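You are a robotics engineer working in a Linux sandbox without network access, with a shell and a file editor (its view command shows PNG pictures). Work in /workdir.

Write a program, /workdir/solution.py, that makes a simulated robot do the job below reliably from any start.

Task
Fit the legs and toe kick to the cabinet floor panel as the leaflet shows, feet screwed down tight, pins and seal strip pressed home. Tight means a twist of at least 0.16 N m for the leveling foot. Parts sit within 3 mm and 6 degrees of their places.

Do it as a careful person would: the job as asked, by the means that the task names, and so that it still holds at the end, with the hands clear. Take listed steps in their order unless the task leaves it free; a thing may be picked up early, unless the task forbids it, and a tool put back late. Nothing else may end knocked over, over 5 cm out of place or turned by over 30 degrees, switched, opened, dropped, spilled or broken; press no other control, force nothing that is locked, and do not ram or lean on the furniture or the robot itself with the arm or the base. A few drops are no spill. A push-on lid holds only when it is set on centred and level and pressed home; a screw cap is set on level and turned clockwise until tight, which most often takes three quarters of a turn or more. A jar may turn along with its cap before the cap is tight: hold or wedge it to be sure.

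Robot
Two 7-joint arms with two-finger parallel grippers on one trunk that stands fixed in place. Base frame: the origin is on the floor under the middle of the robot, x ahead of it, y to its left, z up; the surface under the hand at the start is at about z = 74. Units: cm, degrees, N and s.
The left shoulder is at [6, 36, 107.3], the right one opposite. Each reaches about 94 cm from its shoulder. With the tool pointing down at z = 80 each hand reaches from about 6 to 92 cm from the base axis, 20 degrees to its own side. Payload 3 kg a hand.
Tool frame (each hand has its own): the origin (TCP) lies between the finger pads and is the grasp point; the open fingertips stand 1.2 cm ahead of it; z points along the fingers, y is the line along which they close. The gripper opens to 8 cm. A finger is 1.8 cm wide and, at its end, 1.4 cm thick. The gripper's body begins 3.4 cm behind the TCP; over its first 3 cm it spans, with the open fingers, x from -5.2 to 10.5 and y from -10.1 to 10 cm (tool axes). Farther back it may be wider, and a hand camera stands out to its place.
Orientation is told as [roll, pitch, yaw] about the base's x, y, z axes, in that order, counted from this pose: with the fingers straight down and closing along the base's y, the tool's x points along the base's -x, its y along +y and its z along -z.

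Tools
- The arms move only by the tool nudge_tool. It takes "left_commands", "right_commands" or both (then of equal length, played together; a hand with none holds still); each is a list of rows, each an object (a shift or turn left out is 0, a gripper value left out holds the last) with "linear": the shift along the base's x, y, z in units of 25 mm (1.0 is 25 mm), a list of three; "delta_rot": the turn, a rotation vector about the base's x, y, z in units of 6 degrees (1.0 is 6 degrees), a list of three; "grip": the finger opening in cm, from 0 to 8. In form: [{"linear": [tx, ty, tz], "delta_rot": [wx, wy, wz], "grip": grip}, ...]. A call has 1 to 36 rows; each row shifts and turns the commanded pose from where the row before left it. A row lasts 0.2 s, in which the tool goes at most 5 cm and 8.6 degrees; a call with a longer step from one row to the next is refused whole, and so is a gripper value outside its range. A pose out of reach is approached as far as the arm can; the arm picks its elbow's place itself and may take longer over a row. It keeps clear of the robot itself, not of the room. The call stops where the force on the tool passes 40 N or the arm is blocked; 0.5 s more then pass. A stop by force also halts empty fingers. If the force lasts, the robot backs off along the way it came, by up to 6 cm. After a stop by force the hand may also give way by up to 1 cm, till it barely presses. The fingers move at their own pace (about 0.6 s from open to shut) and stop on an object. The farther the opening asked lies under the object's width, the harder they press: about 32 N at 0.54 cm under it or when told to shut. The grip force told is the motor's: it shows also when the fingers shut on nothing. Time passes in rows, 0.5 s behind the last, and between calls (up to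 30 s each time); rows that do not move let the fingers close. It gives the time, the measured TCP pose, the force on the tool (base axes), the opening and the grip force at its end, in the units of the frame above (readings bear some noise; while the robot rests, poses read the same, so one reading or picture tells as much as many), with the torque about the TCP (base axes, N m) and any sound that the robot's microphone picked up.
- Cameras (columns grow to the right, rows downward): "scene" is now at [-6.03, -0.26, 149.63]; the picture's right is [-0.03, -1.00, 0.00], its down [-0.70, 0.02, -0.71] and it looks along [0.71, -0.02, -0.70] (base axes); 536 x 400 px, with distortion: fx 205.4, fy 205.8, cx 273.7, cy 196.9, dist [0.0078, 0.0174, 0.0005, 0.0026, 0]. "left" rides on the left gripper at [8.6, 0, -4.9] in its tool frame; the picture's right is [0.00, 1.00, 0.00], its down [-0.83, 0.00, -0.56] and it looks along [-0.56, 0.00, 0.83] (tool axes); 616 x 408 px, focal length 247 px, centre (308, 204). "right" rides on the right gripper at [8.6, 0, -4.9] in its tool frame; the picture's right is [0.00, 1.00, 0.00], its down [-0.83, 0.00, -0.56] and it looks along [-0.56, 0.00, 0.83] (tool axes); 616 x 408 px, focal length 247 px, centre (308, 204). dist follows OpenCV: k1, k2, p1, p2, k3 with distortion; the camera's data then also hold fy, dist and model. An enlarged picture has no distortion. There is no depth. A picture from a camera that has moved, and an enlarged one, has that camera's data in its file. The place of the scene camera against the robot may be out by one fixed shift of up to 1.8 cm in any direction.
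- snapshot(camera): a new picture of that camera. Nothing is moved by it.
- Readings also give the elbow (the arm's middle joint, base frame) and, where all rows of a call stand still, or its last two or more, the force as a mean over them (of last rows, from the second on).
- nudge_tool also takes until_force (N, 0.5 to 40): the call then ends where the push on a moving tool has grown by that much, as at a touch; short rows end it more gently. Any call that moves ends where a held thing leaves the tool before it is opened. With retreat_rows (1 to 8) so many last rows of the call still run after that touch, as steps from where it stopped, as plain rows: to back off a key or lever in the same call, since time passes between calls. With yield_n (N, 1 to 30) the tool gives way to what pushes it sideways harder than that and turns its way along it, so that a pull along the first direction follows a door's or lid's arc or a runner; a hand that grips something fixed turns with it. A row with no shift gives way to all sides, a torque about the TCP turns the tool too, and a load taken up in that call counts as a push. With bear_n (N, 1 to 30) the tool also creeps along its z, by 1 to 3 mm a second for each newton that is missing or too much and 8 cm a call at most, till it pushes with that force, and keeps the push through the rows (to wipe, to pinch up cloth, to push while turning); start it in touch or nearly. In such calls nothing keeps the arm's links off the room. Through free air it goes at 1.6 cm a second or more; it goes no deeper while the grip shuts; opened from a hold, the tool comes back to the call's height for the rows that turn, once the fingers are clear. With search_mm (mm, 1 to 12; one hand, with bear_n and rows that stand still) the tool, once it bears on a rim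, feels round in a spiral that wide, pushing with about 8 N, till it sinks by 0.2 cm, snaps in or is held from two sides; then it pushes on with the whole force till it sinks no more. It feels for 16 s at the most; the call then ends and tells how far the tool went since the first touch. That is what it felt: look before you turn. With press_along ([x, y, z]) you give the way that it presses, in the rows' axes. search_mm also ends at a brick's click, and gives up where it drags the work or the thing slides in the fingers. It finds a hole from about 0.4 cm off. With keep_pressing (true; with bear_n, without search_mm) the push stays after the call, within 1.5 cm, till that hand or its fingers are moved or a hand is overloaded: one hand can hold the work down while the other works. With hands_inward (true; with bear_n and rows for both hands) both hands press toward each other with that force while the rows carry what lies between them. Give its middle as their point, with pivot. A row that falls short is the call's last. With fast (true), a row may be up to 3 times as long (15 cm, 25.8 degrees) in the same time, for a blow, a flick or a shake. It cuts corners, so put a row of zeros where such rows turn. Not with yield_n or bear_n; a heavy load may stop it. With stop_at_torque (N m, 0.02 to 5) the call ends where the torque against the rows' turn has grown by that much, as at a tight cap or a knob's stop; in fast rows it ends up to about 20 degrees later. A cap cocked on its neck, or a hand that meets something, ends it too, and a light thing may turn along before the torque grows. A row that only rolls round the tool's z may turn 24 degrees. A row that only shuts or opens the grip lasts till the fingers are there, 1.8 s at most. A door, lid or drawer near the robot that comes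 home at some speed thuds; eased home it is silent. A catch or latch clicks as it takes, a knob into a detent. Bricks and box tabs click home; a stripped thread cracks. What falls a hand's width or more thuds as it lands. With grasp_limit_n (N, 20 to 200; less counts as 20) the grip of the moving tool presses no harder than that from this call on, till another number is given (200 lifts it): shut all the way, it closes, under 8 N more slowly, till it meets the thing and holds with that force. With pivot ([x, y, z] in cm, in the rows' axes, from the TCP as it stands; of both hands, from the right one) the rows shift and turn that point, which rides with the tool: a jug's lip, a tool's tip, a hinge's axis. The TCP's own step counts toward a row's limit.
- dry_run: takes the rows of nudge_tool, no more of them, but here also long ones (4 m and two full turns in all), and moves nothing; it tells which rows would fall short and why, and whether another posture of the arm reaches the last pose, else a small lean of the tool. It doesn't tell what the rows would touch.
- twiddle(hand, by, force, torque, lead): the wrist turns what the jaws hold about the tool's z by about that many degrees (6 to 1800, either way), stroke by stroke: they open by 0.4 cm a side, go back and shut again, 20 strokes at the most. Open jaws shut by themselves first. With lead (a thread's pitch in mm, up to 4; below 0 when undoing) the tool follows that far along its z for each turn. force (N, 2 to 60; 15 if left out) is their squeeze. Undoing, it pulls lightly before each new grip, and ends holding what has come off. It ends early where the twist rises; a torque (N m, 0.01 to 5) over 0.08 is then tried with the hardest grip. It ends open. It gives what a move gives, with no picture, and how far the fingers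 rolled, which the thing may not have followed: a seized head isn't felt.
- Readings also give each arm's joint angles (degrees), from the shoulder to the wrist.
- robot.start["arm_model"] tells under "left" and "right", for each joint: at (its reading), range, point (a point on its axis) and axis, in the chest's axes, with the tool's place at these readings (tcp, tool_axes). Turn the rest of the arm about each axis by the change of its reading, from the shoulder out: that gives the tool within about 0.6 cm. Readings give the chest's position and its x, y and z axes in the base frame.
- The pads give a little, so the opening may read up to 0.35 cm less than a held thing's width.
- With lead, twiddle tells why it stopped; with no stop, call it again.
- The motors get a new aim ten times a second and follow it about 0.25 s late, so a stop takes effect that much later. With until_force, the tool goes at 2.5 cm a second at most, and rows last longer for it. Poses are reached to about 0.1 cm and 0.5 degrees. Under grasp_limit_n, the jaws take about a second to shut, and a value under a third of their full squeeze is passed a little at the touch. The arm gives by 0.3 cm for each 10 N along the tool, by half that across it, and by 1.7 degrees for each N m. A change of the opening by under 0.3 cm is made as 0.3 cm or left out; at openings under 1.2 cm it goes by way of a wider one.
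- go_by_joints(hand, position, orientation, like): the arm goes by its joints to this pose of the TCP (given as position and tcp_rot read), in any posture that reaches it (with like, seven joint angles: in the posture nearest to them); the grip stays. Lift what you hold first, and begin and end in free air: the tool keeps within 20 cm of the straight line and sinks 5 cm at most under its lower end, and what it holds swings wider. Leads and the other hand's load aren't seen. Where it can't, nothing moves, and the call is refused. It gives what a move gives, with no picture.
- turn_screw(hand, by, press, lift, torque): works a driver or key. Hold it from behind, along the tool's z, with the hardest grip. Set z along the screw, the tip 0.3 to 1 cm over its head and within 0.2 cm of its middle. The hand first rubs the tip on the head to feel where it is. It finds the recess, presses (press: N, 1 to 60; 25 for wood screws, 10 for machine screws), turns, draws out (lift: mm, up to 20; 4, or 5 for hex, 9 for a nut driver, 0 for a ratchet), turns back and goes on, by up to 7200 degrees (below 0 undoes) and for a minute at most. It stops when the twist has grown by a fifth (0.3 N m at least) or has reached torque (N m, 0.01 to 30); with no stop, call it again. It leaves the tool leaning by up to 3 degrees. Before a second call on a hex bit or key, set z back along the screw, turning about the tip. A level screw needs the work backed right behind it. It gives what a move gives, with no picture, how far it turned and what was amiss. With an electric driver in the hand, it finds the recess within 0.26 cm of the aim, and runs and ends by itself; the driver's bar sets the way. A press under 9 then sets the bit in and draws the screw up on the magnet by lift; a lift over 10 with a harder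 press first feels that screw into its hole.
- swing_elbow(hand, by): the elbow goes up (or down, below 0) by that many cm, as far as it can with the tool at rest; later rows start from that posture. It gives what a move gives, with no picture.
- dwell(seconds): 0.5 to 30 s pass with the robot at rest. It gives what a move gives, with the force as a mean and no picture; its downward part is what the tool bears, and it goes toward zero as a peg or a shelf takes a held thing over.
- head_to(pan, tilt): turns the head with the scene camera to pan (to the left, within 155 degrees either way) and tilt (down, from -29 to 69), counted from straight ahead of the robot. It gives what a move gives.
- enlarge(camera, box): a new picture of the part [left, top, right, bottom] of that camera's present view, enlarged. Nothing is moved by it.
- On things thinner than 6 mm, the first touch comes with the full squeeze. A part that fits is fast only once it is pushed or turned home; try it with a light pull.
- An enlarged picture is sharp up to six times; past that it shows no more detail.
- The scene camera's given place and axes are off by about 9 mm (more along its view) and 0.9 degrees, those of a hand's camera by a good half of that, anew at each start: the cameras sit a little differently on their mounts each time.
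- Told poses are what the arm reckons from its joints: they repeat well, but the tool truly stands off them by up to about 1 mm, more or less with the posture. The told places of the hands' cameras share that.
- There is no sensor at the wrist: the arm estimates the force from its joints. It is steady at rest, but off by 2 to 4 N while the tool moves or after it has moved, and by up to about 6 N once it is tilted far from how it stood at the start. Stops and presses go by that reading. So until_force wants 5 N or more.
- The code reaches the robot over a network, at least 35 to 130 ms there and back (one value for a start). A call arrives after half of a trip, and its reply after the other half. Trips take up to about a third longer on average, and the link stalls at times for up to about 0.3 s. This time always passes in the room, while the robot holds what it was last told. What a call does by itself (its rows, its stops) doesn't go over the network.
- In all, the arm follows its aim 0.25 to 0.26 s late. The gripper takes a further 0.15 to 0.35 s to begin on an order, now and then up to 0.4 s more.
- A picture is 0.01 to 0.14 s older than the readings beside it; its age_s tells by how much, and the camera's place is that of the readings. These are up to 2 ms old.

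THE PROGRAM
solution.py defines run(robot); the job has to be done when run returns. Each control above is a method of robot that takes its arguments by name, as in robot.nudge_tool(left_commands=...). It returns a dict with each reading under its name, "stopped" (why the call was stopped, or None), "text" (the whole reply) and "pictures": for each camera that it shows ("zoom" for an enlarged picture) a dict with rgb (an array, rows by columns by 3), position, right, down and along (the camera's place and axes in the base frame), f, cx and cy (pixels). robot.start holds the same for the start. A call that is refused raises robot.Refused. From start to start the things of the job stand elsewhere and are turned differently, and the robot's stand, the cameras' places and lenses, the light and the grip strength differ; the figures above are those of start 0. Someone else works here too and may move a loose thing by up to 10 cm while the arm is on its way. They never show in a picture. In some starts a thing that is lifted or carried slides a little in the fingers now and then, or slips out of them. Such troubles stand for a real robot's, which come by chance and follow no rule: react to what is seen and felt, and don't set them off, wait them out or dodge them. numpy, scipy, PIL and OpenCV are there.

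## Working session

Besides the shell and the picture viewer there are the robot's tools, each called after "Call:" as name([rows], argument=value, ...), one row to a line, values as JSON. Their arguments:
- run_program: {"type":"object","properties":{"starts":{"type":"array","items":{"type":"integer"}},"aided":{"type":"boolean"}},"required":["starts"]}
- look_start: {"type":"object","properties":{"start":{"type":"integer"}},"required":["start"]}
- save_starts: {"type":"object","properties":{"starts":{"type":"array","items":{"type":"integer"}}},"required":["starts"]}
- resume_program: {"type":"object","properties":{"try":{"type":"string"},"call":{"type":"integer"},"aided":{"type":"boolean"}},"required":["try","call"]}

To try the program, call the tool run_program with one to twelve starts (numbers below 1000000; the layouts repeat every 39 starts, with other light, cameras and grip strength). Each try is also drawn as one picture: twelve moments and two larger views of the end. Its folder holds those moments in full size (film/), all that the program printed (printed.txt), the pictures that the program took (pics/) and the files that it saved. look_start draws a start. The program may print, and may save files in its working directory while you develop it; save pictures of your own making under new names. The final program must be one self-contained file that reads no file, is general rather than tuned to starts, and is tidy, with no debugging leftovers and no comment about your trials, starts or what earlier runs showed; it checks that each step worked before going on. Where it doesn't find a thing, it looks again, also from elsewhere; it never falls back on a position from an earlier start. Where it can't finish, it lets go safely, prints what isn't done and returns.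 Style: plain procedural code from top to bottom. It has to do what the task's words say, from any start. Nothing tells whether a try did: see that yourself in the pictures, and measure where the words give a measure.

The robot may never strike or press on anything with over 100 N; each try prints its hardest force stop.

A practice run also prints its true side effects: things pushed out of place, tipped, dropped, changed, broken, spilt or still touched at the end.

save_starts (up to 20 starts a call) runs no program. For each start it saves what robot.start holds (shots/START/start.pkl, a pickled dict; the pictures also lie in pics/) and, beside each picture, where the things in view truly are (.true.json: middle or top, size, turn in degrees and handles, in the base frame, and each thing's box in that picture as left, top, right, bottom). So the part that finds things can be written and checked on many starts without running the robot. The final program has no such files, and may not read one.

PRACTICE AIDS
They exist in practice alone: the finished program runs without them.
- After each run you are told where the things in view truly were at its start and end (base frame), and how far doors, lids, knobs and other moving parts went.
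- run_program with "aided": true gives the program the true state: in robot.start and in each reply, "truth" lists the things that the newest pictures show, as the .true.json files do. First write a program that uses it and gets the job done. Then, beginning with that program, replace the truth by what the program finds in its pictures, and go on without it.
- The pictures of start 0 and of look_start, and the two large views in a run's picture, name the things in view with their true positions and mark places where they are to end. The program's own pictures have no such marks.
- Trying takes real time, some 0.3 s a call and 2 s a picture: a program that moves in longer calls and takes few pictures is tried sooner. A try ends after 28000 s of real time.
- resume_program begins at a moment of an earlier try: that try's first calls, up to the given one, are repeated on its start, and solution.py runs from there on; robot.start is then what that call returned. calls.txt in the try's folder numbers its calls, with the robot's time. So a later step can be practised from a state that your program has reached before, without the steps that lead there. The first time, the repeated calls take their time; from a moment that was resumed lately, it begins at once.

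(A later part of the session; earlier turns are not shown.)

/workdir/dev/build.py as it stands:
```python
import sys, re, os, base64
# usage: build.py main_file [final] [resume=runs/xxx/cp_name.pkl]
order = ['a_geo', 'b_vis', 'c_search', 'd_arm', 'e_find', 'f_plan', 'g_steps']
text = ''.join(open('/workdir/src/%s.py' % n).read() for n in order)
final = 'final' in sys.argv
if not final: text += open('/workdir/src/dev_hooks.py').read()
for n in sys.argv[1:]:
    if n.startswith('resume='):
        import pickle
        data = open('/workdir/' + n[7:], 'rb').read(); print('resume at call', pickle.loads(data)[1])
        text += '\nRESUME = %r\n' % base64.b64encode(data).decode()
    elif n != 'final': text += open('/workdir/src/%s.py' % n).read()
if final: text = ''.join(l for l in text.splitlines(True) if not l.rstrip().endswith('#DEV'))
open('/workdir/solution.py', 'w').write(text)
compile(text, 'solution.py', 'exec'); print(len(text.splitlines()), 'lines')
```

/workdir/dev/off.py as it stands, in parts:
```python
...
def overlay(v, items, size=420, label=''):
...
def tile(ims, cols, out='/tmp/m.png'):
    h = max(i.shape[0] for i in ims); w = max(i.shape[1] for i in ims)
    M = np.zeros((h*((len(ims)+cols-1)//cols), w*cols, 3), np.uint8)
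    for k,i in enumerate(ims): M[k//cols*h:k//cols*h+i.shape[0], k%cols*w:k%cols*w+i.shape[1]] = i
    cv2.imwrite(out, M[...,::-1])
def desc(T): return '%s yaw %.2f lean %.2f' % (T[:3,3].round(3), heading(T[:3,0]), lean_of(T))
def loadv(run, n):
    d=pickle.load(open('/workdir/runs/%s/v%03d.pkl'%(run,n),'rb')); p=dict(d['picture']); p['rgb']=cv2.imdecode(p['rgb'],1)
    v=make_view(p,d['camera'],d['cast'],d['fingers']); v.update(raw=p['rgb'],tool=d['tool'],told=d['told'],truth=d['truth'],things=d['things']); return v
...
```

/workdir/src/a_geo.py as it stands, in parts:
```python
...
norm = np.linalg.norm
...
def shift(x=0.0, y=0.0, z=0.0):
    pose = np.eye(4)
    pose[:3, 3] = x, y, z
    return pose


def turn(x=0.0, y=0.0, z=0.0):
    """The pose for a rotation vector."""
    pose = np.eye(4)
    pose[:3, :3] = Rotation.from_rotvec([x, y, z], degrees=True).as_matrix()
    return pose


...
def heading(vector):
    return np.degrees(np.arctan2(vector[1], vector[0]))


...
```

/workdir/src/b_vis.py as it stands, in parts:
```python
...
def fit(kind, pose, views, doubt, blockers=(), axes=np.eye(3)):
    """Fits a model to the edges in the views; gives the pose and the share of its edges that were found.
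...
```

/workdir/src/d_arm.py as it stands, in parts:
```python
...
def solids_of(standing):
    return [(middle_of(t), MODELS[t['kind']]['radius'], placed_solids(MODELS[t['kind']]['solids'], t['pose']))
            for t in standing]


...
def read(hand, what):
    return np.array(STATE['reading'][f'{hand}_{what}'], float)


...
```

```bash
cd /workdir; for s in 2 4 5; do echo == $s; grep -E 'RESULT|searched|TROUBLE|pressed|spin|real' runs/012_start$s/log.txt | cut -c1-170; done
```

```text
== 2
[61 150] RESULT socket 0 [ 0.148 -0.009  0.275  0.102] ('leg socket', [59.7, 10.3, 76.3], -85.0, 0, [74.7, 78.0])
[76 176] RESULT socket 1 [0.175 0.038 0.132 0.026] ('leg socket', [61.5, -9.7, 76.3], 95.0, 0, [74.7, 78.0])
[103 220] RESULT socket 2 [0.064 0.06  0.229 0.366] ('leg socket', [70.2, 9.9, 76.3], -91.0, 0, [74.7, 78.0])
[118 247] RESULT socket 3 [ 0.041 -0.024  0.349  0.277] ('leg socket', [70.1, -10.2, 76.3], 90.0, 0, [74.7, 78.0])
[126 259] spin -0.001
[135 273] pressed 24 -0.061
[138 275] RESULT pin 0 [ 0.061 -0.159  0.686  0.   ] ('locking pin', [53.2, 7.5, 76.0], -124.0, 0, [74.5, 77.5])
[146 288] spin -7.086
[159 306] pressed 24 -0.034
[162 308] RESULT pin 1 [0.445 0.    0.    0.   ] ('locking pin', [53.1, -7.7, 76.0], -124.0, 0, [74.5, 77.5])
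[170 321] spin 0.357
[179 336] pressed 24 -0.048
[182 338] RESULT pin 2 [ 0.109 -0.151  0.775  0.   ] ('locking pin', [70.2, 7.4, 76.0], -123.0, 0, [74.6, 77.5])
[190 351] spin -0.081
[199 366] pressed 24 0.045
[202 368] RESULT pin 3 [0.013 0.001 0.113 0.   ] ('locking pin', [70.1, -7.8, 76.0], -139.0, 0, [74.6, 77.5])
[217 390] RESULT leg 3 [ 0.089 -0.09   0.226  1.301] ('cabinet leg', [70.0, -11.3, 79.9], -93.0, 0, [76.3, 83.5])
[233 413] RESULT leg 2 [ 0.066 -0.171  0.403  0.119] ('cabinet leg', [70.2, 11.0, 79.9], -90.0, 0, [76.3, 83.5])
[241 424] TROUBLE the leg slipped out of the fingers
[242 429] real 744.244
== 4
[61 156] RESULT socket 0 [0.087 0.062 0.311 0.422] ('leg socket', [63.0, 10.3, 76.3], -89.0, 0, [74.7, 78.0])
[76 182] RESULT socket 1 [0.16  0.008 0.063 0.078] ('leg socket', [63.5, -9.7, 76.3], 91.0, 0, [74.7, 78.0])
[103 230] RESULT socket 2 [0.022 0.065 0.272 0.181] ('leg socket', [69.8, 10.2, 76.3], -89.0, 0, [74.7, 78.0])
[118 257] RESULT socket 3 [ 0.125 -0.058  0.256  0.292] ('leg socket', [69.9, -9.9, 76.3], 91.0, 0, [74.7, 78.0])
[126 270] spin 0.028
[135 285] pressed 24 0.128
[138 287] RESULT pin 0 [ 0.046 -0.112  0.662  0.   ] ('locking pin', [52.8, 7.6, 76.0], -80.0, 0, [74.5, 77.5])
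[146 301] spin -19.067
[159 322] pressed 24 0.173
[162 324] RESULT pin 1 [1.192 0.    0.    0.   ] ('locking pin', [53.0, -7.6, 76.0], -169.0, 0, [74.5, 77.5])
[170 338] spin 0.429
[179 353] pressed 24 0.163
[182 356] RESULT pin 2 [ 0.084 -0.206  0.138  0.   ] ('locking pin', [69.8, 7.9, 76.0], -140.0, 1, [74.5, 77.5])
[190 369] spin 0.137
[199 385] pressed 24 0.227
[202 387] RESULT pin 3 [0.027 0.015 0.058 0.   ] ('locking pin', [70.0, -7.4, 76.0], -130.0, 0, [74.5, 77.5])
[217 410] RESULT leg 3 [ 0.051 -0.077  0.417  0.666] ('cabinet leg', [70.0, -10.9, 79.9], -91.0, 0, [76.3, 83.5])
[229 434] searched [ 0.048  0.342 -0.042]
[233 438] RESULT leg 2 [ 0.309 -0.05   0.479  0.35 ] ('cabinet leg', [69.8, 11.4, 79.9], -90.0, 0, [76.3, 83.5])
[246 467] searched [-0.485 -0.175  0.022]
[250 471] RESULT leg 1 [0. 0. 0. 0.] ('cabinet leg', [53.0, -11.2, 79.9], -179.0, 0, [76.3, 83.5])
[263 495] searched [-0.255 -0.08   0.004]
[267 500] RESULT leg 0 [0.265 0.047 0.966 1.708] ('cabinet leg', [52.8, 11.3, 79.9], -90.0, 0, [76.3, 83.5])
[283 534] RESULT clip 2 [0.061 0.051 1.311 2.112] ('toe kick clip', [70.5, 11.4, 79.7], -88.0, 0, [78.0, 81.4])
[298 561] RESULT clip 3 [0.058 0.24  0.395 0.045] ('toe kick clip', [70.7, -11.0, 79.7], -90.0, 0, [78.0, 81.4])
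[315 690] RESULT foot 2 [ 0.326 -0.261  0.953  0.   ] ('leveling foot', [69.8, 11.4, 83.2], 87.0, 0, [81.5, 84.9])
[332 817] RESULT foot 3 [ 0.023 -0.108  0.959  0.   ] ('leveling foot', [70.0, -11.0, 83.2], 126.0, 0, [81.5, 84.9])
[349 943] RESULT foot 0 [ 0.364 -0.357  0.896  0.   ] ('cabinet leg', [52.8, 11.2, 79.9], -92.0, 0, [76.3, 83.5])
[366 1070] RESULT foot 1 [ 0.295 -0.095  1.533  0.   ] ('cabinet leg', [53.0, -11.2, 79.9], 179.0, 0, [76.3, 83.5])
[382 1120] searched [ 0.165  0.197 -2.448]
[386 1125] RESULT board None [ 0.151 -0.156  0.429  0.289] ('toe kick board', [73.8, 0.5, 79.9], -89.0, 0, [75.8, 84.1])
[386 1125] TROUBLE no way
[388 1136] real 2947.025
== 5
[61 152] RESULT socket 0 [ 0.141 -0.017  0.238  0.084] ('leg socket', [62.2, 9.4, 76.3], -91.0, 0, [74.7, 78.0])
[76 179] RESULT socket 1 [ 0.107 -0.047  0.405  0.063] ('leg socket', [61.8, -10.6, 76.3], 89.0, 0, [74.7, 78.0])
[103 226] RESULT socket 2 [ 0.036 -0.011  0.274  0.164] ('leg socket', [69.5, 10.0, 76.3], -89.0, 0, [74.7, 78.0])
[118 253] RESULT socket 3 [ 0.046 -0.008  0.392  0.096] ('leg socket', [69.8, -10.0, 76.3], 91.0, 0, [74.7, 78.0])
[126 266] spin 0.108
[135 280] pressed 24 -0.044
[138 283] RESULT pin 0 [ 0.009 -0.113  0.526  0.   ] ('locking pin', [52.6, 7.3, 76.0], -118.0, 0, [74.5, 77.5])
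[146 296] spin -8.799
[159 315] pressed 24 0.013
[162 317] RESULT pin 1 [0.552 0.    0.    0.   ] ('locking pin', [52.8, -7.8, 76.0], -134.0, 0, [74.5, 77.5])
[170 332] spin -0.211
[179 347] pressed 24 -0.02
[182 349] RESULT pin 2 [ 0.024 -0.06   0.736  0.   ] ('locking pin', [69.6, 7.6, 76.0], -151.0, 1, [74.5, 77.5])
[190 363] spin 16.203
[198 380] searched [ 0.067 -0.063  0.534]
[204 390] pressed 24 0.116
[207 392] RESULT pin 3 [1.015 0.    0.    0.   ] ('locking pin', [69.9, -7.6, 76.0], -134.0, 1, [74.5, 77.5])
[222 416] RESULT leg 3 [ 0.073 -0.06   0.652  0.038] ('cabinet leg', [70.0, -11.3, 79.9], -89.0, 0, [76.3, 83.5])
[238 439] RESULT leg 2 [ 0.124 -0.179  0.632  1.005] ('cabinet leg', [69.6, 11.2, 79.9], -88.0, 0, [76.3, 83.5])
[254 462] RESULT leg 1 [ 0.065 -0.077  0.633  0.619] ('cabinet leg', [52.9, -11.5, 79.9], -89.0, 0, [76.3, 83.5])
[270 488] RESULT leg 0 [ 0.084 -0.1    0.609  0.782] ('cabinet leg', [52.6, 10.8, 79.9], -89.0, 0, [76.3, 83.5])
[286 520] RESULT clip 2 [0.059 0.121 0.271 0.411] ('toe kick clip', [70.3, 11.1, 79.7], -90.0, 0, [78.0, 81.4])
[302 547] RESULT clip 3 [0.049 0.086 0.426 0.833] ('toe kick clip', [70.6, -11.3, 79.7], -90.0, 0, [78.0, 81.4])
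[319 673] RESULT foot 2 [ 0.328 -0.118  1.022  0.   ] ('leveling foot', [69.7, 11.2, 83.2], -116.0, 0, [81.5, 84.9])
[336 800] RESULT foot 3 [ 0.327 -0.148  1.258  0.   ] ('leveling foot', [69.9, -11.2, 83.2], 121.0, 0, [81.5, 84.9])
[353 925] RESULT foot 0 [ 0.301 -0.178  0.887  0.   ] ('cabinet leg', [52.7, 10.9, 79.9], -92.0, 0, [76.3, 83.5])
[370 1054] RESULT foot 1 [ 0.208 -0.135  1.516  0.   ] ('cabinet leg', [52.9, -11.5, 79.9], -91.0, 0, [76.3, 83.5])
[386 1102] searched [0.662 0.884 3.337]
[389 1108] TROUBLE the right hand did not get where it was sent (stopped in row 11 (right hand): the force on the tool passed its limit at 51 N (the readings are from aft
[390 1112] real 2895.283
```

```bash
cd /workdir && show(){ awk -v a=$2 -v b=$3 '/^\[[0-9]+ /{n=substr($1,2)+0; on=(n>=a&&n<=b)} on' runs/$1/log.txt | grep -v '^\(left\|right\|chest\|head\|time\)' | cut -c1-${4:-210}; }; declare -f show > dev/show.sh; show 012_start4 299 316 330; echo; show 012_start2 233 242
```

```text
[299 565]     . r 13  [ 58.48 -35.7   82.7 ] [ -0.5   0.1 123.2] F [-1.8 -0.4  1.1] g 6.0 0.0 
[300 565]     view 68 right 247.0
[300 565] refit foot by [-0.032 -0.087 -0.14 ] [-0.9 -0.4 -3.5] score 0.536
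[301 568]     . r 4 {'until_force': 12} [ 58.43 -35.72  79.61] [  0.6   1.  119.7] F [-2.  -0.2 -0.3] g 6.0 0.1 
[302 569]     . r 4 {'until_force': 10} [ 58.37 -35.74  77.97] [  0.6   1.  119.7] F [-1.4 -2.4  0.2] g 6.0 0.0 
[303 571]     . r 1  [ 58.43 -35.74  78.08] [  0.4   1.  119.6] F [-2.5 -2.   2.7] g 4.67 33.4 
[304 572]     . r 4  [ 58.4  -35.72  80.51] [  0.5   1.1 119.7] F [-1.7 -1.5 -0.9] g 4.67 34.2 
[305 577]     . r 21  [70.04 11.46 88.84] [  0.   -0.3 164.5] F [-2.9 -1.6 -0.1] g 4.67 33.7 
[306 577]     view 69 right 247.0
[306 577] held foot by [-0.13   0.081  0.084] [ 0.1 -0.9 -1. ] score 0.646
[306 577] refit panel by [-0.175 -0.14   0.024] [ 0. -0. -0.] score 0.683
[306 577] refit leg by [ 0.117 -0.044 -0.011] [0.  0.  0.1] score 0.642
[307 578]     . r 2 {'until_force': 12} [70.07 11.23 87.74] [  0.6   0.6 163.5] F [-1.9 -1.5  0.7] g 4.67 33.9 
[308 579]     . r 1 {'until_force': 10} [70.08 11.27 87.33] [  0.6   0.6 163.5] F [-2.2 -1.8  2. ] g 4.67 33.8 
[308 579] at entry [ 0.     0.006 -0.024] [-0.2  0.1 -0.2]
[309 580]     . r 2 {'until_force': 9} [70.06 11.24 86.84] [  0.7   0.6 163.5] F [-2.2 -1.1  0.6] g 4.67 34.1 
[309 580] lowered [-0.02  -0.024  1.736]
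[310 649]     . r 0 {'hand': 'right', 'by': 1800, 'force': 20, 'torque': 0.25, 'lead': 4} [69.91 11.36 85.92] [ -0.4  -0.8 -66.7] F [-1.8 -1.5  0.7] g 7.08 0.0 {'fingers rolled': '1130.0', 'strokes': '7'}
[310 649] time: 649.1
fingers rolled: 1130.0
strokes: 7
[310 649] screwed [-0.17   0.096  0.816]
[311 685]     . r 0 {'hand': 'right', 'by': 1800, 'force': 20, 'torque': 0.25, 'lead': 4} [69.96 11.41 85.78] [-0.2  0.7 92.7] F [-1.6  0.1 -0.8] g 7.05 0.2 {'stopped': 'the twist at the wrist rose to the torque asked for', 'fingers rolled': '191.0', 'strokes': '4'}
[311 685] time: 685.4
fingers rolled: 191.0
strokes: 4
stopped: the twist at the wrist rose to the torque asked for
[311 685] screwed [-0.12   0.146  0.676]
[312 687]     . r 1  [69.96 11.41 85.78] [-0.2  0.7 92.7] F [-1.8  0.  -0.6] g 5.54 0.0 
[313 688]     . r 5  [69.95 11.43 90.21] [-0.2  0.7 92.7] F [-1.4 -0.9 -2.1] g 5.54 0.0 
[314 690]     . r 1  [69.95 11.41 90.33] [-0.2  0.7 92.7] F [-1.8 -0.2 -2.1] g 6.06 0.1 
[315 690]     view 70 right 247.0
[315 690] refit panel by [-0.03   0.051  0.071] [0. 0. 0.] score 0.685
[315 690] refit foot by [-0.139  0.295 -0.261] [-0.9 -0.3 -1.7] score 0.751
[315 690] RESULT foot 2 [ 0.326 -0.261  0.953  0.   ] ('leveling foot', [69.8, 11.4, 83.2], 87.0, 0, [81.5, 84.9])
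[315 690] CHECKPOINT foot3 call 315
[315 690] choose foot right cost 0.005 [ 59.1 -43.8  78.2  44.   -0.   -0.    0. ] [ 69.9 -11.2  84.9  75.6  -0.6   0.2   0. ] open 6.15
[316 695]     . r 24  [ 59.08 -43.84  82.63] [-0.1  0.  44.3] F [-2.3 -1.   1.5] g 6.06 0.0 

[233 413]     view 55 left 247.0
[233 413] refit panel by [ 0.003 -0.008 -0.007] [ 0.  0. -0.] score 0.667
[233 413] refit leg by [ 0.05  -0.044 -0.171] [-0.1 -0.4 -0.1] score 0.659
[233 413] RESULT leg 2 [ 0.066 -0.171  0.403  0.119] ('cabinet leg', [70.2, 11.0, 79.9], -90.0, 0, [76.3, 83.5])
[233 413] CHECKPOINT leg1 call 233
[233 413] choose leg left cost 1.883 [ 93.6  25.   80.8  -0.   -0.1 -34.    0. ] [ 53.1 -11.3  83.2  -0.3  -0.2 -33.8   0. ] open 4.6
[234 413] dry every row is in reach
[235 416]     . l 11  [93.66 25.03 85.33] [ -0.1 -33.9  -0.2] F [0.8 1.4 0.1] g 4.59 0.0 
[236 416]     view 56 left 247.0
[236 416] refit leg by [ 0.068 -0.044  0.015] [ 0.1 -0.4  1. ] score 0.498
[237 418]     . l 3 {'until_force': 12} [93.57 24.97 82.32] [ -0.2 -34.4   1.4] F [0.2 0.5 0.4] g 4.59 0.0 
[238 419]     . l 4 {'until_force': 10} [93.63 24.96 80.64] [ -0.2 -34.4   1.3] F [-0.3  0.1  0.1] g 4.59 0.0 
[239 421]     . l 1  [93.64 24.95 80.65] [ -0.2 -34.4   1.4] F [-0.2  0.1  0. ] g 3.15 38.6 
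[240 422]     . l 4  [93.66 24.95 83.16] [ -0.2 -34.3   1.3] F [-0.2  0.  -1. ] g 3.15 39.1 
[241 424]     . l 19  [90.22 21.9  86.57] [ -0.2 -34.4   1.3] F [0.8 0.2 1.1] g 0.0 29.9 {'stopped': 'stopped in row 4 (left hand): the held thing left the tool'}
[241 424] TROUBLE the leg slipped out of the fingers
[242 429]     . l 22  [ 47.99  38.04 102.95] [ 0.  -0.1  0.1] F [0.3 1.6 0.3] g 0.0 30.1 
[242 429] real 744.244
```

```bash
cd /workdir && . dev/show.sh; show 012_start4 367 386 230; echo; show 012_start5 371 390 230
```

```text
[367 1074]     . r 16  [ 68.91 -22.44  86.46] [   0.1   -0.2 -179.1] F [-2.3  0.9  2.1] g 2.96 0.0 
[368 1074]     view 80 right 247.0
[368 1074] refit board by [-0.037 -0.07  -0.11 ] [-0.  -0.2 -0.3] score 0.746
[369 1076]     . r 4 {'until_force': 12} [ 68.89 -22.52  83.51] [   0.    -0.1 -179.2] F [-0.4 -2.5  0.9] g 2.96 0.1 
[370 1078]     . r 4 {'until_force': 10} [ 68.79 -22.47  81.78] [   0.    -0.2 -179.2] F [-0.7  0.1  0.3] g 2.96 0.1 
[371 1079]     . r 1  [ 68.8  -22.48  81.79] [   0.    -0.1 -179.2] F [-0.1 -0.8  2.1] g 1.59 34.0 
[372 1080]     . r 4  [ 68.85 -22.52  84.24] [   0.    -0.2 -179.2] F [-2.1 -0.2 -4.7] g 1.59 34.2 
[373 1086]     . r 24  [74.47  0.16 88.12] [-0.7  0.  90.5] F [ 2.2 -3.2 29.4] g 1.59 34.0 
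[374 1087]     . r 3  [74.38  0.18 86.48] [-1.9 -0.4 90.5] F [ 8.8  0.4 33.5] g 1.59 34.2 
[375 1088]     . r 1  [74.12  0.1  85.95] [-0.2 -0.3 90.4] F [ 8.7  2.6 31.6] g 1.59 33.9 
[376 1088]     view 81 right 247.0
[377 1093]     . l 21  [73.25 17.68 94.65] [  0.  -21.7 -89.9] F [ 0.3 -1.5  1.5] g 8.0 0.1 
[378 1093]     view 82 left 247.0
[378 1093] held board by [-0.079 -0.011 -0.349] [ 0.2 -1.3 -0.8] score 0.237
[378 1093] refit panel by [0.056 0.037 0.064] [-0.   0.   0.8] score 0.568
[378 1093] refit turned clip by [-0.044  0.049 -0.019] [0.  0.  0.1] score 0.305 37
[378 1093] refit turned clip by [ 0.019  0.019 -0.004] [ -0.4  -0.4 -79.7] score 0.275 37
[379 1098]     . r 1 {'until_force': 12} [74.08  0.14 85.93] [ 0.1 -0.3 90.5] F [ 5.9 -2.1 31.7] g 1.59 33.9 
[380 1099]     . r 2 {'until_force': 10} [74.2   0.24 85.9 ] [ 0.  -0.5 91.2] F [ 7.5 -5.5 37.8] g 1.59 33.9 
[380 1099] at entry [ 0.115 -0.073  0.422] [ 0.4  0.2 -0.2]
[381 1100]     . r 12 {'until_force': 9} [74.26  0.28 85.44] [ 0.  -0.4 91.3] F [-0.7 -0.3 -3.1] g 1.59 33.7 {'stopped': 'stopped in row 2 (right hand): the force on the tool passed its limit at 43 N (the readings are from after t
[381 1100] lowered [ 0.175 -0.033  2.262]
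[382 1120]     . r 5 {'bear_n': 10, 'search_mm': 4, 'press_along': [0, 0, -1]} [74.25  0.51 80.73] [ 0.  -0.5 91.1] F [-1.5 -2.3  5.2] g 1.59 34.1 {'the right tool went since the first touch': '[-0.06, 0.19, 0.0]', 'stops so far':
[382 1120] searched [ 0.165  0.197 -2.448]
[383 1122]     . r 1  [74.22  0.51 80.73] [ 0.  -0.5 91.1] F [-0.2 -1.3  0.1] g 2.49 0.0 {'stops so far': '1, the hardest at 43 N'}
[384 1124]     . r 5  [74.29  0.52 84.97] [ 0.  -0.5 91. ] F [-1.4 -1.7 -0.9] g 2.49 0.1 {'stops so far': '1, the hardest at 43 N'}
[385 1125]     . r 1  [74.26  0.56 84.95] [ 0.  -0.5 91.4] F [-0.3 -0.3 -0.5] g 6.0 0.1 {'stops so far': '1, the hardest at 43 N'}
[386 1125]     view 83 right 247.0
[386 1125] refit panel by [-0.12   0.131 -0.149] [-0.  -0.  -0.9] score 0.506
[386 1125] refit board by [ 0.135  0.067 -0.156] [0.4 0.2 0.3] score 0.781
[386 1125] RESULT board None [ 0.151 -0.156  0.429  0.289] ('toe kick board', [73.8, 0.5, 79.9], -89.0, 0, [75.8, 84.1])
[386 1125] CHECKPOINT sealNone call 386
[386 1125] TROUBLE no way

[371 1054] dry every row is in reach
[372 1059]     . r 22  [ 74.25 -21.55  86.15] [  0.4 -11.9 174.4] F [-0.6 -1.4  1.9] g 3.02 0.2 
[373 1059]     view 80 right 247.0
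[373 1059] refit board by [-0.39  -0.1   -0.098] [ 0.1  0.8 -0.1] score 0.897
[374 1061]     . r 4 {'until_force': 12} [ 73.98 -21.72  83.12] [  0.5 -12.9 174.4] F [ 0.5 -0.3 -0.1] g 3.02 0.0 
[375 1063]     . r 4 {'until_force': 10} [ 74.   -21.69  81.54] [  0.5 -12.9 174.4] F [ 0.6 -0.3 -0.2] g 3.02 0.1 
[376 1064]     . r 1  [ 74.   -21.68  81.54] [  0.4 -12.9 174.4] F [-0.5 -0.3  0.3] g 1.6 33.3 
[377 1065]     . r 4  [ 73.97 -21.7   84.01] [  0.5 -13.  174.4] F [-0.7  0.  -3.5] g 1.6 33.0 
[378 1071]     . r 25  [74.11 -0.07 86.49] [ -0.5 -11.4  90.4] F [0.  1.6 5.1] g 1.6 33.0 
[379 1072]     . r 1  [74.15 -0.14 86.45] [ -0.2 -11.6  90.7] F [ 1.7  2.1 10.4] g 1.6 33.3 
[380 1072]     view 81 right 247.0
[381 1077]     . l 21  [73.27 17.55 94.64] [  0.  -21.9 -89.8] F [-0.5  0.4 -1.3] g 8.0 0.1 
[382 1077]     view 82 left 247.0
[382 1077] held board by [0.06  0.03  0.017] [-0.1  0.3 -0.2] score 0.361
[382 1077] refit panel by [ 0.09  -0.09  -0.022] [-0.   0.   0.5] score 0.577
[382 1077] refit turned clip by [ 0.024 -0.087  0.07 ] [ 0. -0.  3.] score 0.372 37
[382 1077] refit turned clip by [ 0.013 -0.036  0.032] [  0.5   0.3 -74.5] score 0.31 37
[383 1082]     . r 2 {'until_force': 12} [73.63 -0.99 86.62] [ -1.  -11.1  89.3] F [ 0.2 -0.1  1.8] g 1.6 33.6 {'stopped': 'stopped in row 2 (right hand): FORCE'}
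[384 1083]     . r 4 {'until_force': 10} [73.51 -1.23 86.68] [ -1.5 -10.7  88.9] F [ 0.3 -1.2  1.9] g 1.6 33.5 {'stopped': 'stopped in row 4 (right hand): FORCE'}
[384 1083] at entry [0.512 0.454 1.247] [-1.8 -1.3  3.1]
[385 1085]     . r 16 {'until_force': 9} [73.57 -1.38 86.61] [ -1.4 -10.9  88.4] F [ 0.9 -0.4  1.7] g 1.6 32.7 {'stopped': 'stopped in row 5 (right hand): FORCE'}
[385 1085] lowered [0.572 0.304 3.477]
[386 1102]     . r 5 {'bear_n': 10, 'search_mm': 4, 'press_along': [0, 0, -1]} [73.66 -0.8  86.47] [ -1.4 -10.8  87.3] F [ 2.3 -0.3  8.4] g 1.6 33.3 {'the right tool went since the first touch': '[0.09, 0.5, -0.1]'}
[386 1102] searched [0.662 0.884 3.337]
[387 1105]     . r 11  [73.35 -1.45 90.35] [-1.2 -9.  85.2] F [0.8 0.1 1.8] g 1.6 32.7 {'stopped': 'stopped in row 11 (right hand): the force on the tool passed its limit at 51 N (the readings are from after the stop)', 'stops so 
[388 1106]     . r 5  [73.5  -1.4  89.66] [-2.  -7.3 86. ] F [-0.7 -0.4 -1.4] g 1.6 32.5 {'stopped': 'stopped in row 5 (right hand): the force on the tool passed its limit at 46 N (the readings are from after the stop)', 'stops so
[389 1108]     . r 4  [73.22 -1.69 86.86] [ -0.4 -10.6  86.3] F [3.4 0.2 6.7] g 1.6 32.7 {'stops so far': '2, the hardest at 51 N'}
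[389 1108] TROUBLE the right hand did not get where it was sent (stopped in row 11 (right hand): the force on the tool passed its limit at 51 N (the readings are from after the stop); the commanded pose is now the measured one)
[390 1112]     . l 21  [ 47.95  38.02 102.98] [ 0.  -0.1  0.2] F [0.4 0.4 1. ] g 8.0 0.0 {'stops so far': '2, the hardest at 51 N'}
[390 1112] real 2895.283
```

```bash
cd /workdir && cat > /tmp/t.py <<'E'
exec(open('/workdir/dev/off.py').read())
ims=[]
for run,n in (('012_start4',81),('012_start4',82),('012_start5',81),('012_start5',82)):
    v=loadv(run,n); ims.append(v['raw'])
    print([(t['name'],t['centre'],t['size'],t['yaw'],t['foot_top_z']) for t in v['truth'] if 'board' in t['name'] or 'clip' in t['name']])
tile(ims,2)
E
python3 /tmp/t.py
```

```text
[('toe kick clip', [70.7, 11.4, 79.9], [4.3, 5.4, 3.4], -89.0, [77.6, 82.2]), ('toe kick clip', [70.9, -11.0, 79.9], [4.3, 5.4, 3.4], -90.0, [77.7, 82.1]), ('toe kick board', [73.7, 0.2, 85.2], [30.5, 2.4, 8.3], -90.0, [81.0, 89.4])]
[('toe kick clip', [70.6, 11.4, 79.9], [4.3, 5.4, 3.4], -89.0, [77.7, 82.2]), ('toe kick clip', [70.9, -11.0, 79.9], [4.3, 5.4, 3.4], -90.0, [77.7, 82.1]), ('toe kick board', [73.6, 0.2, 85.2], [30.5, 2.4, 8.3], -90.0, [81.0, 89.3])]
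[('toe kick clip', [70.3, 11.1, 79.8], [4.3, 5.4, 3.4], -90.0, [77.9, 81.7]), ('toe kick clip', [70.9, -11.5, 79.9], [4.3, 5.4, 3.4], -98.0, [77.6, 82.2]), ('toe kick board', [73.7, -0.7, 83.7], [30.5, 2.4, 8.3], -89.0, [77.4, 90.0])]
[('toe kick clip', [70.4, 11.0, 79.8], [4.3, 5.4, 3.4], -90.0, [77.8, 81.8]), ('toe kick clip', [70.9, -11.5, 80.0], [4.3, 5.4, 3.4], -100.0, [77.6, 82.3]), ('toe kick board', [73.7, -0.7, 83.6], [30.5, 2.4, 8.3], -89.0, [77.3, 90.0])]
```

View /tmp/m.png

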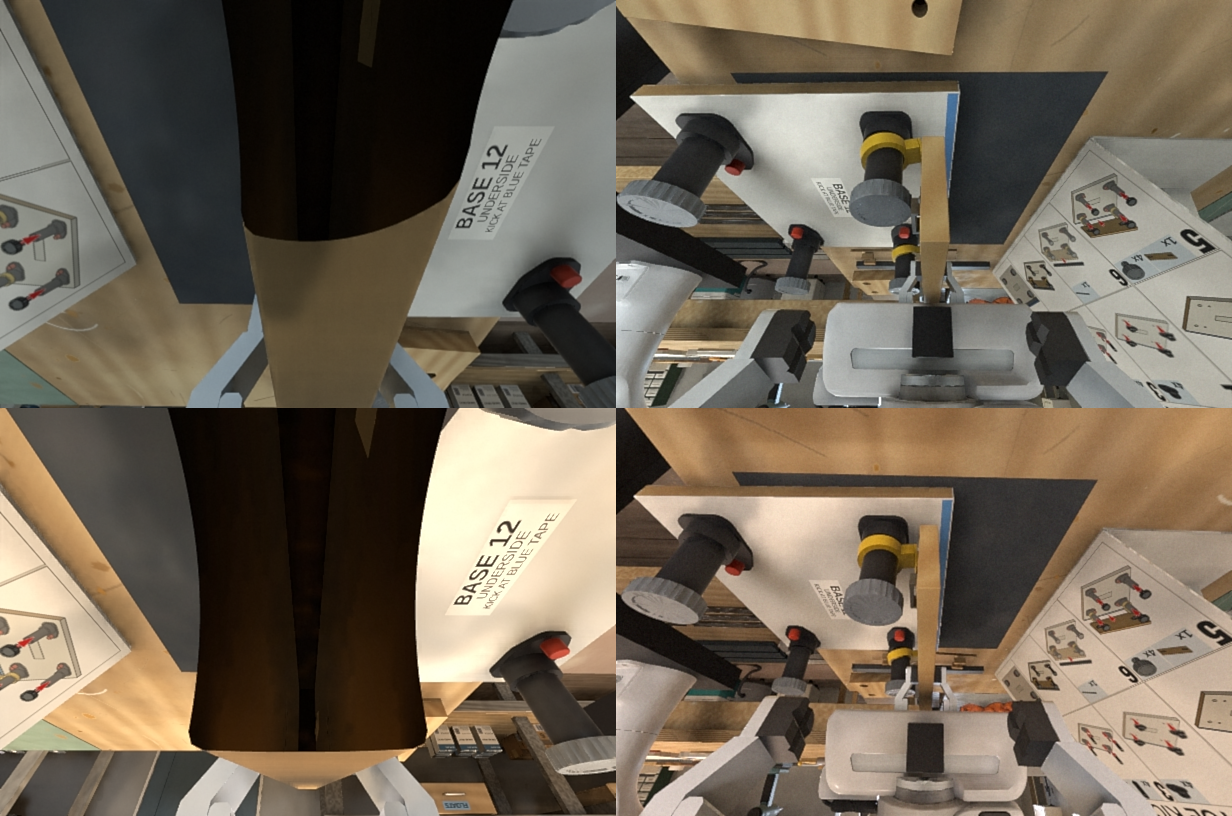

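```bash
cd /workdir && . dev/show.sh; show 012_start4 202 267 200 | grep -E 'choose|held|refit|view|entry|lowered|searched|RESULT'; show 012_start5 207 270 200 | grep -E 'choose|held|refit|entry|lowered|searched'
```

```text
[202 387]     view 49 left 247.0
[202 387] refit panel by [ 0.012 -0.025  0.001] [0. 0. 0.] score 0.638
[202 387] refit pin by [0.005 0.027 0.015] [-0.1 -0.   0.1] score 0.895
[202 387] RESULT pin 3 [0.027 0.015 0.058 0.   ] ('locking pin', [70.0, -7.4, 76.0], -130.0, 0, [74.5, 77.5])
[202 387] choose leg left cost 0.224 [ 82.7  26.1  80.2 -55.5   0.1  -0.1   0. ] [ 70.  -11.1  82.5 -59.1   0.1   0.1  -0. ] open 4.6
[204 391]     view 50 left 247.0
[204 391] refit leg by [-0.018 -0.119 -0.091] [-0.1 -0.  -0.8] score 0.624
[210 401]     view 51 left 247.0
[210 401] held leg by [-0.021 -0.054  0.035] [0.1 0.2 0.4] score 0.623
[210 401] refit panel by [-0.034 -0.04   0.006] [-0. -0.  0.] score 0.659
[210 401] refit socket by [-0.007  0.009  0.027] [-0.   0.  -0.1] score 0.588
[212 404] at entry [ 0.025 -0.028  0.049] [ 0.   0.1 -0.5]
[213 406] lowered [ 0.065 -0.038 -0.111]
[217 410]     view 52 left 247.0
[217 410] refit panel by [0.049 0.003 0.012] [ 0. -0.  0.] score 0.662
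[217 410] refit leg by [ 0.036 -0.036 -0.077] [-0.3 -0.2  0.7] score 0.733
[217 410] RESULT leg 3 [ 0.051 -0.077  0.417  0.666] ('cabinet leg', [70.0, -10.9, 79.9], -91.0, 0, [76.3, 83.5])
[217 410] choose leg left cost 0.027 [ 82.   33.1  80.2 -16.5   0.1  -0.    0. ] [ 69.7  11.1  82.6 -44.4   0.2   0.3  -0. ] open 4.6
[219 414]     view 53 left 247.0
[219 414] refit leg by [ 0.038 -0.101 -0.024] [ 0.   0.  -1.1] score 0.645
[225 424]     view 54 left 247.0
[225 424] held leg by [ 0.021 -0.028  0.07 ] [-0.1  0.3  0.9] score 0.605
[225 424] refit panel by [ 0.195 -0.239 -0.093] [0.  0.  0.1] score 0.792
[225 424] refit socket by [-0.067  0.109  0.003] [ 0.  -0.   1.1] score 0.268
[227 426] at entry [0.058 0.022 0.028] [0.1 0.1 0.1]
[228 428] lowered [0.038 0.012 1.638]
[229 434] searched [ 0.048  0.342 -0.042]
[233 438]     view 55 left 247.0
[233 438] refit panel by [ 0.005 -0.004 -0.023] [ 0.  0. -0.] score 0.705
[233 438] refit leg by [ 0.017  0.309 -0.05 ] [-0.3 -0.4 -0.4] score 0.663
[233 438] RESULT leg 2 [ 0.309 -0.05   0.479  0.35 ] ('cabinet leg', [69.8, 11.4, 79.9], -90.0, 0, [76.3, 83.5])
[233 438] choose leg left cost 0.844 [ 89.2  29.5  80.2  -8.6  -1.9 -11.8   0. ] [ 53.5 -11.6  82.4 -88.9 -11.5  -0.2   0. ] open 4.6
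[236 442]     view 56 left 247.0
[236 442] refit leg by [ 0.129 -0.167 -0.107] [0.2 0.1 2.1] score 0.718
[242 454]     view 57 left 247.0
[242 454] held leg by [ 0.011 -0.069  0.064] [0.4 0.3 1.1] score 0.655
[242 454] refit panel by [ 0.032  0.275 -0.049] [ 0.  -0.   0.2] score 0.62
[242 454] refit socket by [-0.043  0.07   0.027] [ 0.  -0.  -0.1] score 0.173
[244 457] at entry [-0.065 -0.025  0.002] [ 0.3 -0.3 -0. ]
[245 458] lowered [ 0.005 -0.045  1.682]
[246 467] searched [-0.485 -0.175  0.022]
[250 471]     view 58 left 247.0
[250 471] refit panel by [ 0.082 -0.089  0.01 ] [-0.  -0.  -0.1] score 0.558
[250 471] refit leg by [0.007 0.223 0.126] [ 0.4 -0.3 -2.7] score 0.202
[250 471] RESULT leg 1 [0. 0. 0. 0.] ('cabinet leg', [53.0, -11.2, 79.9], -179.0, 0, [76.3, 83.5])
[250 471] choose leg left cost 1.733 [ 93.4  23.5  80.2  -5.2  -3.6 -33.8   0. ] [ 53.1  11.1  82.4 -43.9 -23.2 -24.1   0. ] open 4.6
[253 476]     view 59 left 247.0
[253 476] refit leg by [ 0.099 -0.213 -0.014] [ 0.3 -0.3  0.5] score 0.624
[259 486]     view 60 left 247.0
[259 486] held leg by [-0.101 -0.064  0.085] [-0.3  0.2 -0.4] score 0.697
[259 486] refit panel by [ 0.055 -0.01   0.108] [-0.   0.  -0.1] score 0.533
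[259 486] refit socket by [-0.019 -0.147  0.083] [-0.   0.  -0.3] score 0.242
[261 489] at entry [ 0.015  0.05  -0.026] [ 0.1 -0.1  0.2]
[262 490] lowered [0.015 0.03  1.724]
[263 495] searched [-0.255 -0.08   0.004]
[267 500]     view 61 left 247.0
[267 500] refit panel by [-0.021  0.005  0.004] [-0.  0. -0.] score 0.553
[267 500] refit leg by [-0.243 -0.106  0.047] [-0.8 -0.5  1.7] score 0.688
[267 500] RESULT leg 0 [0.265 0.047 0.966 1.708] ('cabinet leg', [52.8, 11.3, 79.9], -90.0, 0, [76.3, 83.5])
[267 500] choose clip right cost 0.707 [ 78.9 -34.1  75.7 124.4   0.1  -0.1   0. ] [ 70.1  11.4  80.5 151.   -0.3  -0.5   0. ] open 5.7
[207 392] refit panel by [ 0.096 -0.034  0.026] [-0.  -0.   0.2] score 0.621
[207 392] refit pin by [-0.049 -0.023  0.336] [-0.  -0.1  0. ] score 0.11
[207 392] choose leg left cost 0.318 [ 83.1  25.   80.2 -56.    0.   -0.1   0. ] [ 70.2 -11.2  82.5 -58.9   0.2   0.1  -0. ] open 4.6
[209 397] refit leg by [-0.035 -0.036 -0.013] [-0.1  0.   0.4] score 0.528
[215 407] held leg by [-0.053 -0.062 -0.054] [ 0.  -0.6 -0.9] score 0.541
[215 407] refit panel by [-0.008 -0.031  0.007] [-0. -0.  0.] score 0.655
[215 407] refit socket by [-0.029 -0.054  0.019] [-0.   0.  -0.2] score 0.556
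[217 409] at entry [ 0.045 -0.009 -0.023] [0.1 0.2 0.1]
[218 412] lowered [-0.025 -0.069  0.027]
[222 416] refit panel by [0.006 0.047 0.002] [-0.  -0.  -0.1] score 0.668
[222 416] refit leg by [ 0.003 -0.072 -0.06 ] [-0.6 -0.3  0. ] score 0.735
[222 416] choose leg left cost 0.523 [ 88.3  34.8  80.2 -13.2  -3.1 -11.6   0. ] [ 69.7  11.4  82.5 -43.7  -8.   -8.4   0. ] open 4.6
[225 420] refit leg by [ 0.084 -0.052 -0.081] [ 0.2 -0.2  1.4] score 0.557
[231 430] held leg by [ 0.069 -0.055 -0.109] [-0.4 -0.6 -0.7] score 0.551
[231 430] refit panel by [ 0.002 -0.077  0.083] [-0.  -0.   0.1] score 0.604
[231 430] refit socket by [-0.014 -0.176  0.013] [0.  0.  0.3] score 0.648
[233 433] at entry [ 0.056 -0.034  0.05 ] [-0.1  0.1  0.1]
[234 435] lowered [-0.004 -0.014 -0.07 ]
[238 439] refit panel by [ 0.032  0.026 -0.005] [-0. -0. -0.] score 0.557
[238 439] refit leg by [ 0.053 -0.112 -0.179] [-0.4 -0.5  1. ] score 0.709
[238 439] choose leg left cost 1.688 [ 93.6  24.4  80.2 -14.9  -9.  -32.8   0. ] [ 53.3 -11.6  82.6 -43.9 -23.4 -24.3   0. ] open 4.6
[241 442] refit leg by [ 0.068 -0.109 -0.005] [-0.1 -0.5  5.4] score 0.492
[247 453] held leg by [ 0.016 -0.012  0.066] [-0.8 -0.  -0.8] score 0.607
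[247 453] refit panel by [-0.193 -0.016 -0.063] [-0.  -0.  -0.1] score 0.774
[247 453] refit socket by [0.019 0.049 0.019] [-0.2 -0.   0.1] score 0.569
[249 456] at entry [-0.026 -0.025  0.025] [-0.2  0.2  0.3]
[250 458] lowered [ 0.044 -0.025 -0.085]
[254 462] refit panel by [-0.003 -0.007  0.025] [-0. -0. -0.] score 0.748
[254 462] refit leg by [ 0.007 -0.065 -0.077] [-0.5 -0.4  0.6] score 0.566
[254 462] choose leg left cost 1.219 [ 92.2  41.   80.2   4.8   1.8 -23.9   0. ] [ 52.7  11.   82.5   0.9   0.4 -23.6   0. ] open 4.6
[257 468] refit leg by [ 0.158 -0.057 -0.071] [ 0.1 -0.3  0.7] score 0.51
[263 479] held leg by [-0.042 -0.073  0.043] [-0.   0.1  0.3] score 0.711
[263 479] refit panel by [0.049 0.038 0.075] [ 0.  -0.   0.2] score 0.767
[263 479] refit socket by [ 0.024 -0.191 -0.051] [-0.1  0.1  0.9] score 0.595
[265 481] at entry [ 0.036 -0.033  0.058] [-0.3  0.  -0.2]
[266 483] lowered [ 0.046 -0.063 -0.122]
[270 488] refit panel by [ 0.017 -0.015  0.018] [ 0. -0.  0.] score 0.794
[270 488] refit leg by [ 0.06  -0.058 -0.1  ] [-0.1 -0.6  0.8] score 0.646
[270 488] choose clip right cost 0.471 [ 76.7 -35.7  75.7 -10.4   0.1  -0.    0. ] [ 69.6  11.1  80.5 -28.8  -0.1  -0.2   0. ] open 5.7
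```

```bash
cd /workdir && cat > /tmp/t.py <<'E'
exec(open('/workdir/dev/off.py').read())
ims=[]
for run,n,kind,z in (('012_start4',68,'foot',76.6),('012_start4',69,'foot',None),('012_start4',70,'foot',83.5),('012_start4',62,'clip',74),('012_start4',63,'clip',None),('012_start4',64,'clip',78),('012_start4',53,'leg',74),('012_start4',54,'leg',None),('012_start4',55,'leg',76.3)):
    v=loadv(run,n)
    ts=[t for t in v['things'] if t['kind']==kind]
    if z is None:
        t=[t for t in ts if t['state']=='held'][0]; prev=loadv(run,n+1)
        lift={'foot':1.45,'clip':1.45,'leg':6.2}[kind]
        P=shift(*(v['tool'][:3,3]-[0,0,lift]))@turn(z=heading([u for u in prev['things'] if u['kind']==kind and norm(u['pose'][:2,3]-v['tool'][:2,3])<2][0]['pose'][:3,0])); d=[0.1,0.1,0.05,.3,.3,2]
    else:
        t=min(ts,key=lambda t:norm(t['pose'][:2,3]-v['tool'][:2,3])); P=shift(*t['pose'][:2,3],z)@turn(z=heading(t['pose'][:3,0])); d=[0.2,0.2,0.001,.001,.001,2]
    bl=solids_of([u for u in v['things'] if u is not t])
    for i in range(2): P,s=fit(kind,P,[v],d,bl)
    Q,s2=fit(kind,P,[v],[.3,.3,.3,.001,.001,1],bl)
    print(n,kind,desc(P),round(s,2),(Q-P)[:3,3],round(s2,2))
    ims.append(overlay(v,[(kind,P)],420,str(n)))
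tile(ims,3)
E
python3 /tmp/t.py
```

```text
68 foot [ 58.41  -35.784  76.6  ] yaw 3.49 lean 0.00 0.47 [-0.101  0.178 -0.238] 0.79
69 foot [69.791 11.446 87.188] yaw 46.68 lean 1.32 0.68 [-0.019  0.005 -0.013] 0.68
70 foot [69.802 11.442 83.5  ] yaw 42.17 lean 0.00 0.67 [-0.019  0.247 -0.332] 0.76
62 clip [ 78.861 -34.062  74.   ] yaw -24.33 lean 0.00 0.51 [ 0.023 -0.03   0.048] 0.51
63 clip [69.957 11.383 85.281] yaw 0.64 lean 0.27 0.54 [-0.018  0.009 -0.015] 0.54
64 clip [69.792 11.255 78.   ] yaw 3.34 lean 0.00 0.42 [ 0.04  -0.016  0.077] 0.45
53 leg [82.054 32.974 74.   ] yaw 27.32 lean 0.00 0.63 [ 0.038 -0.013 -0.038] 0.63
54 leg [69.596 11.031 79.781] yaw -1.38 lean 0.13 0.6 [ 0.001 -0.    -0.   ] 0.6
55 leg [69.761 11.303 76.3  ] yaw 3.87 lean 0.00 0.65 [ 0.058 -0.056 -0.073] 0.66
```

View /tmp/m.png

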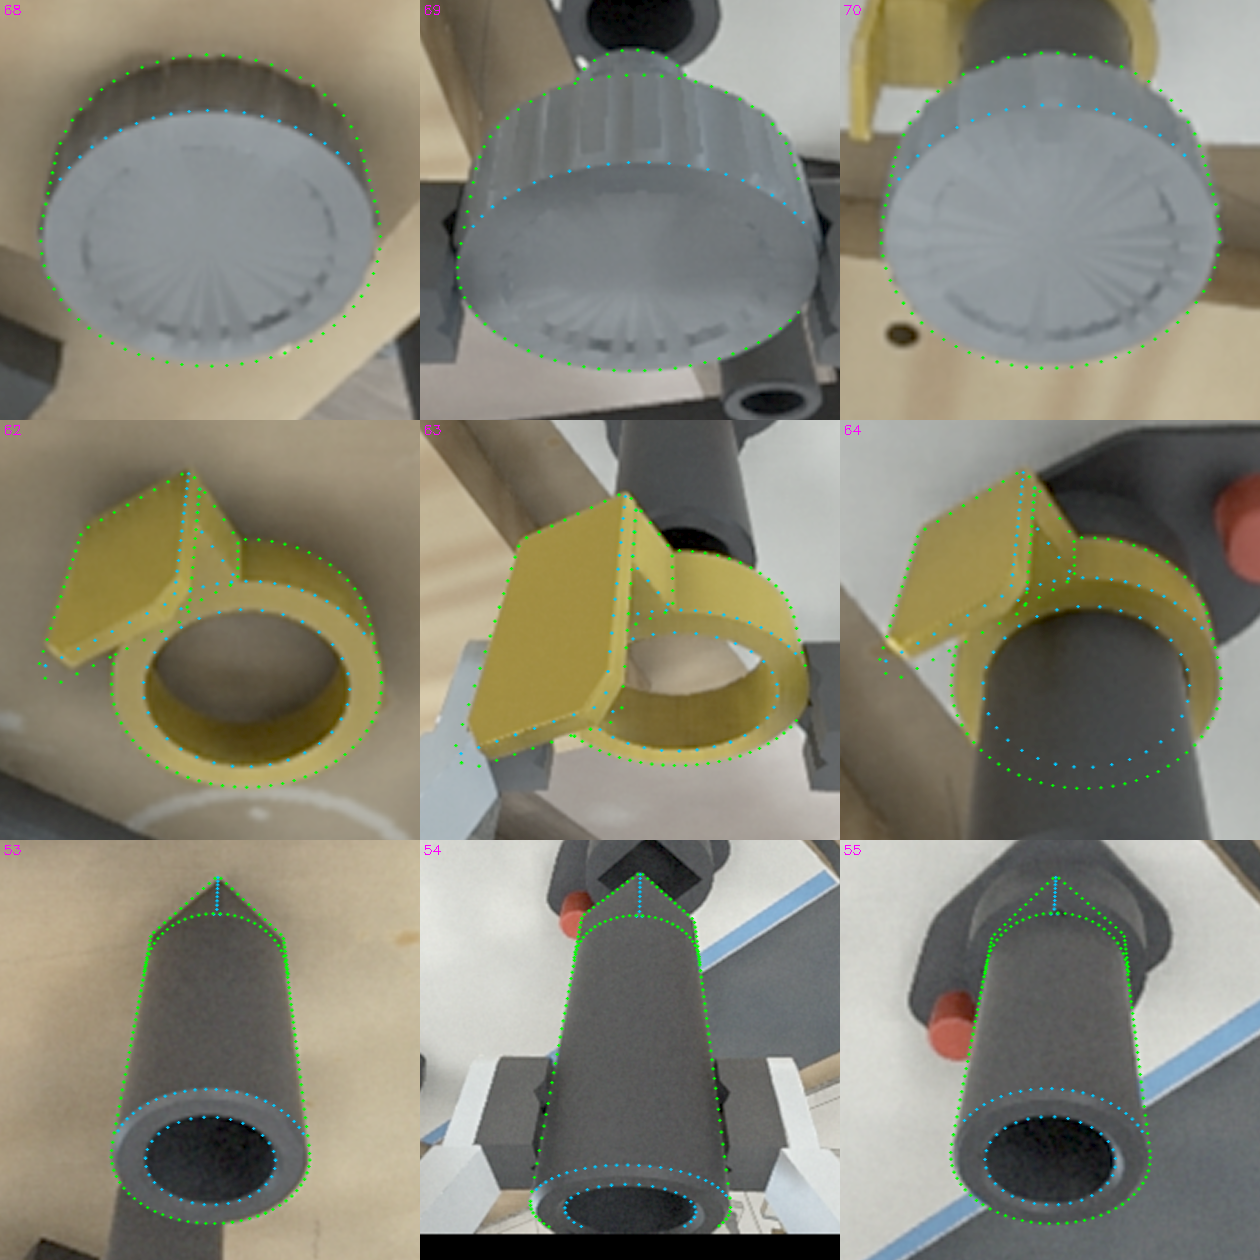

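```bash
cd /workdir && cat > /tmp/t.py <<'E'
exec(open('/workdir/dev/off.py').read())
ims=[]
for run,n in (('012_start4',9),('012_start4',11),('012_start5',11),('012_start2',11)):
    v=loadv(run,n); T=loadv(run,23)['things']
    it=[(t['kind'],t['pose']) for t in T if t['kind'] in('rest','seal')]
    print([(k,desc(p)) for k,p in it])
    ims.append(overlay(v,it,640,str(n)))
tile(ims,2)
E
python3 /tmp/t.py
```

```text
[('seal', '[ 72.692 -27.898  74.244] yaw 89.73 lean 0.61'), ('rest', '[ 68.907 -22.43   74.152] yaw 90.86 lean 0.22')]
[('seal', '[ 72.692 -27.898  74.244] yaw 89.73 lean 0.61'), ('rest', '[ 68.907 -22.43   74.152] yaw 90.86 lean 0.22')]
[('seal', '[ 72.82  -27.762  73.883] yaw 89.37 lean 0.52'), ('rest', '[ 74.263 -21.607  73.849] yaw 84.40 lean 0.41')]
[('seal', '[ 72.508 -27.18   74.164] yaw 93.34 lean 0.53'), ('rest', '[ 71.72  -20.344  74.098] yaw 86.28 lean 0.24')]
```

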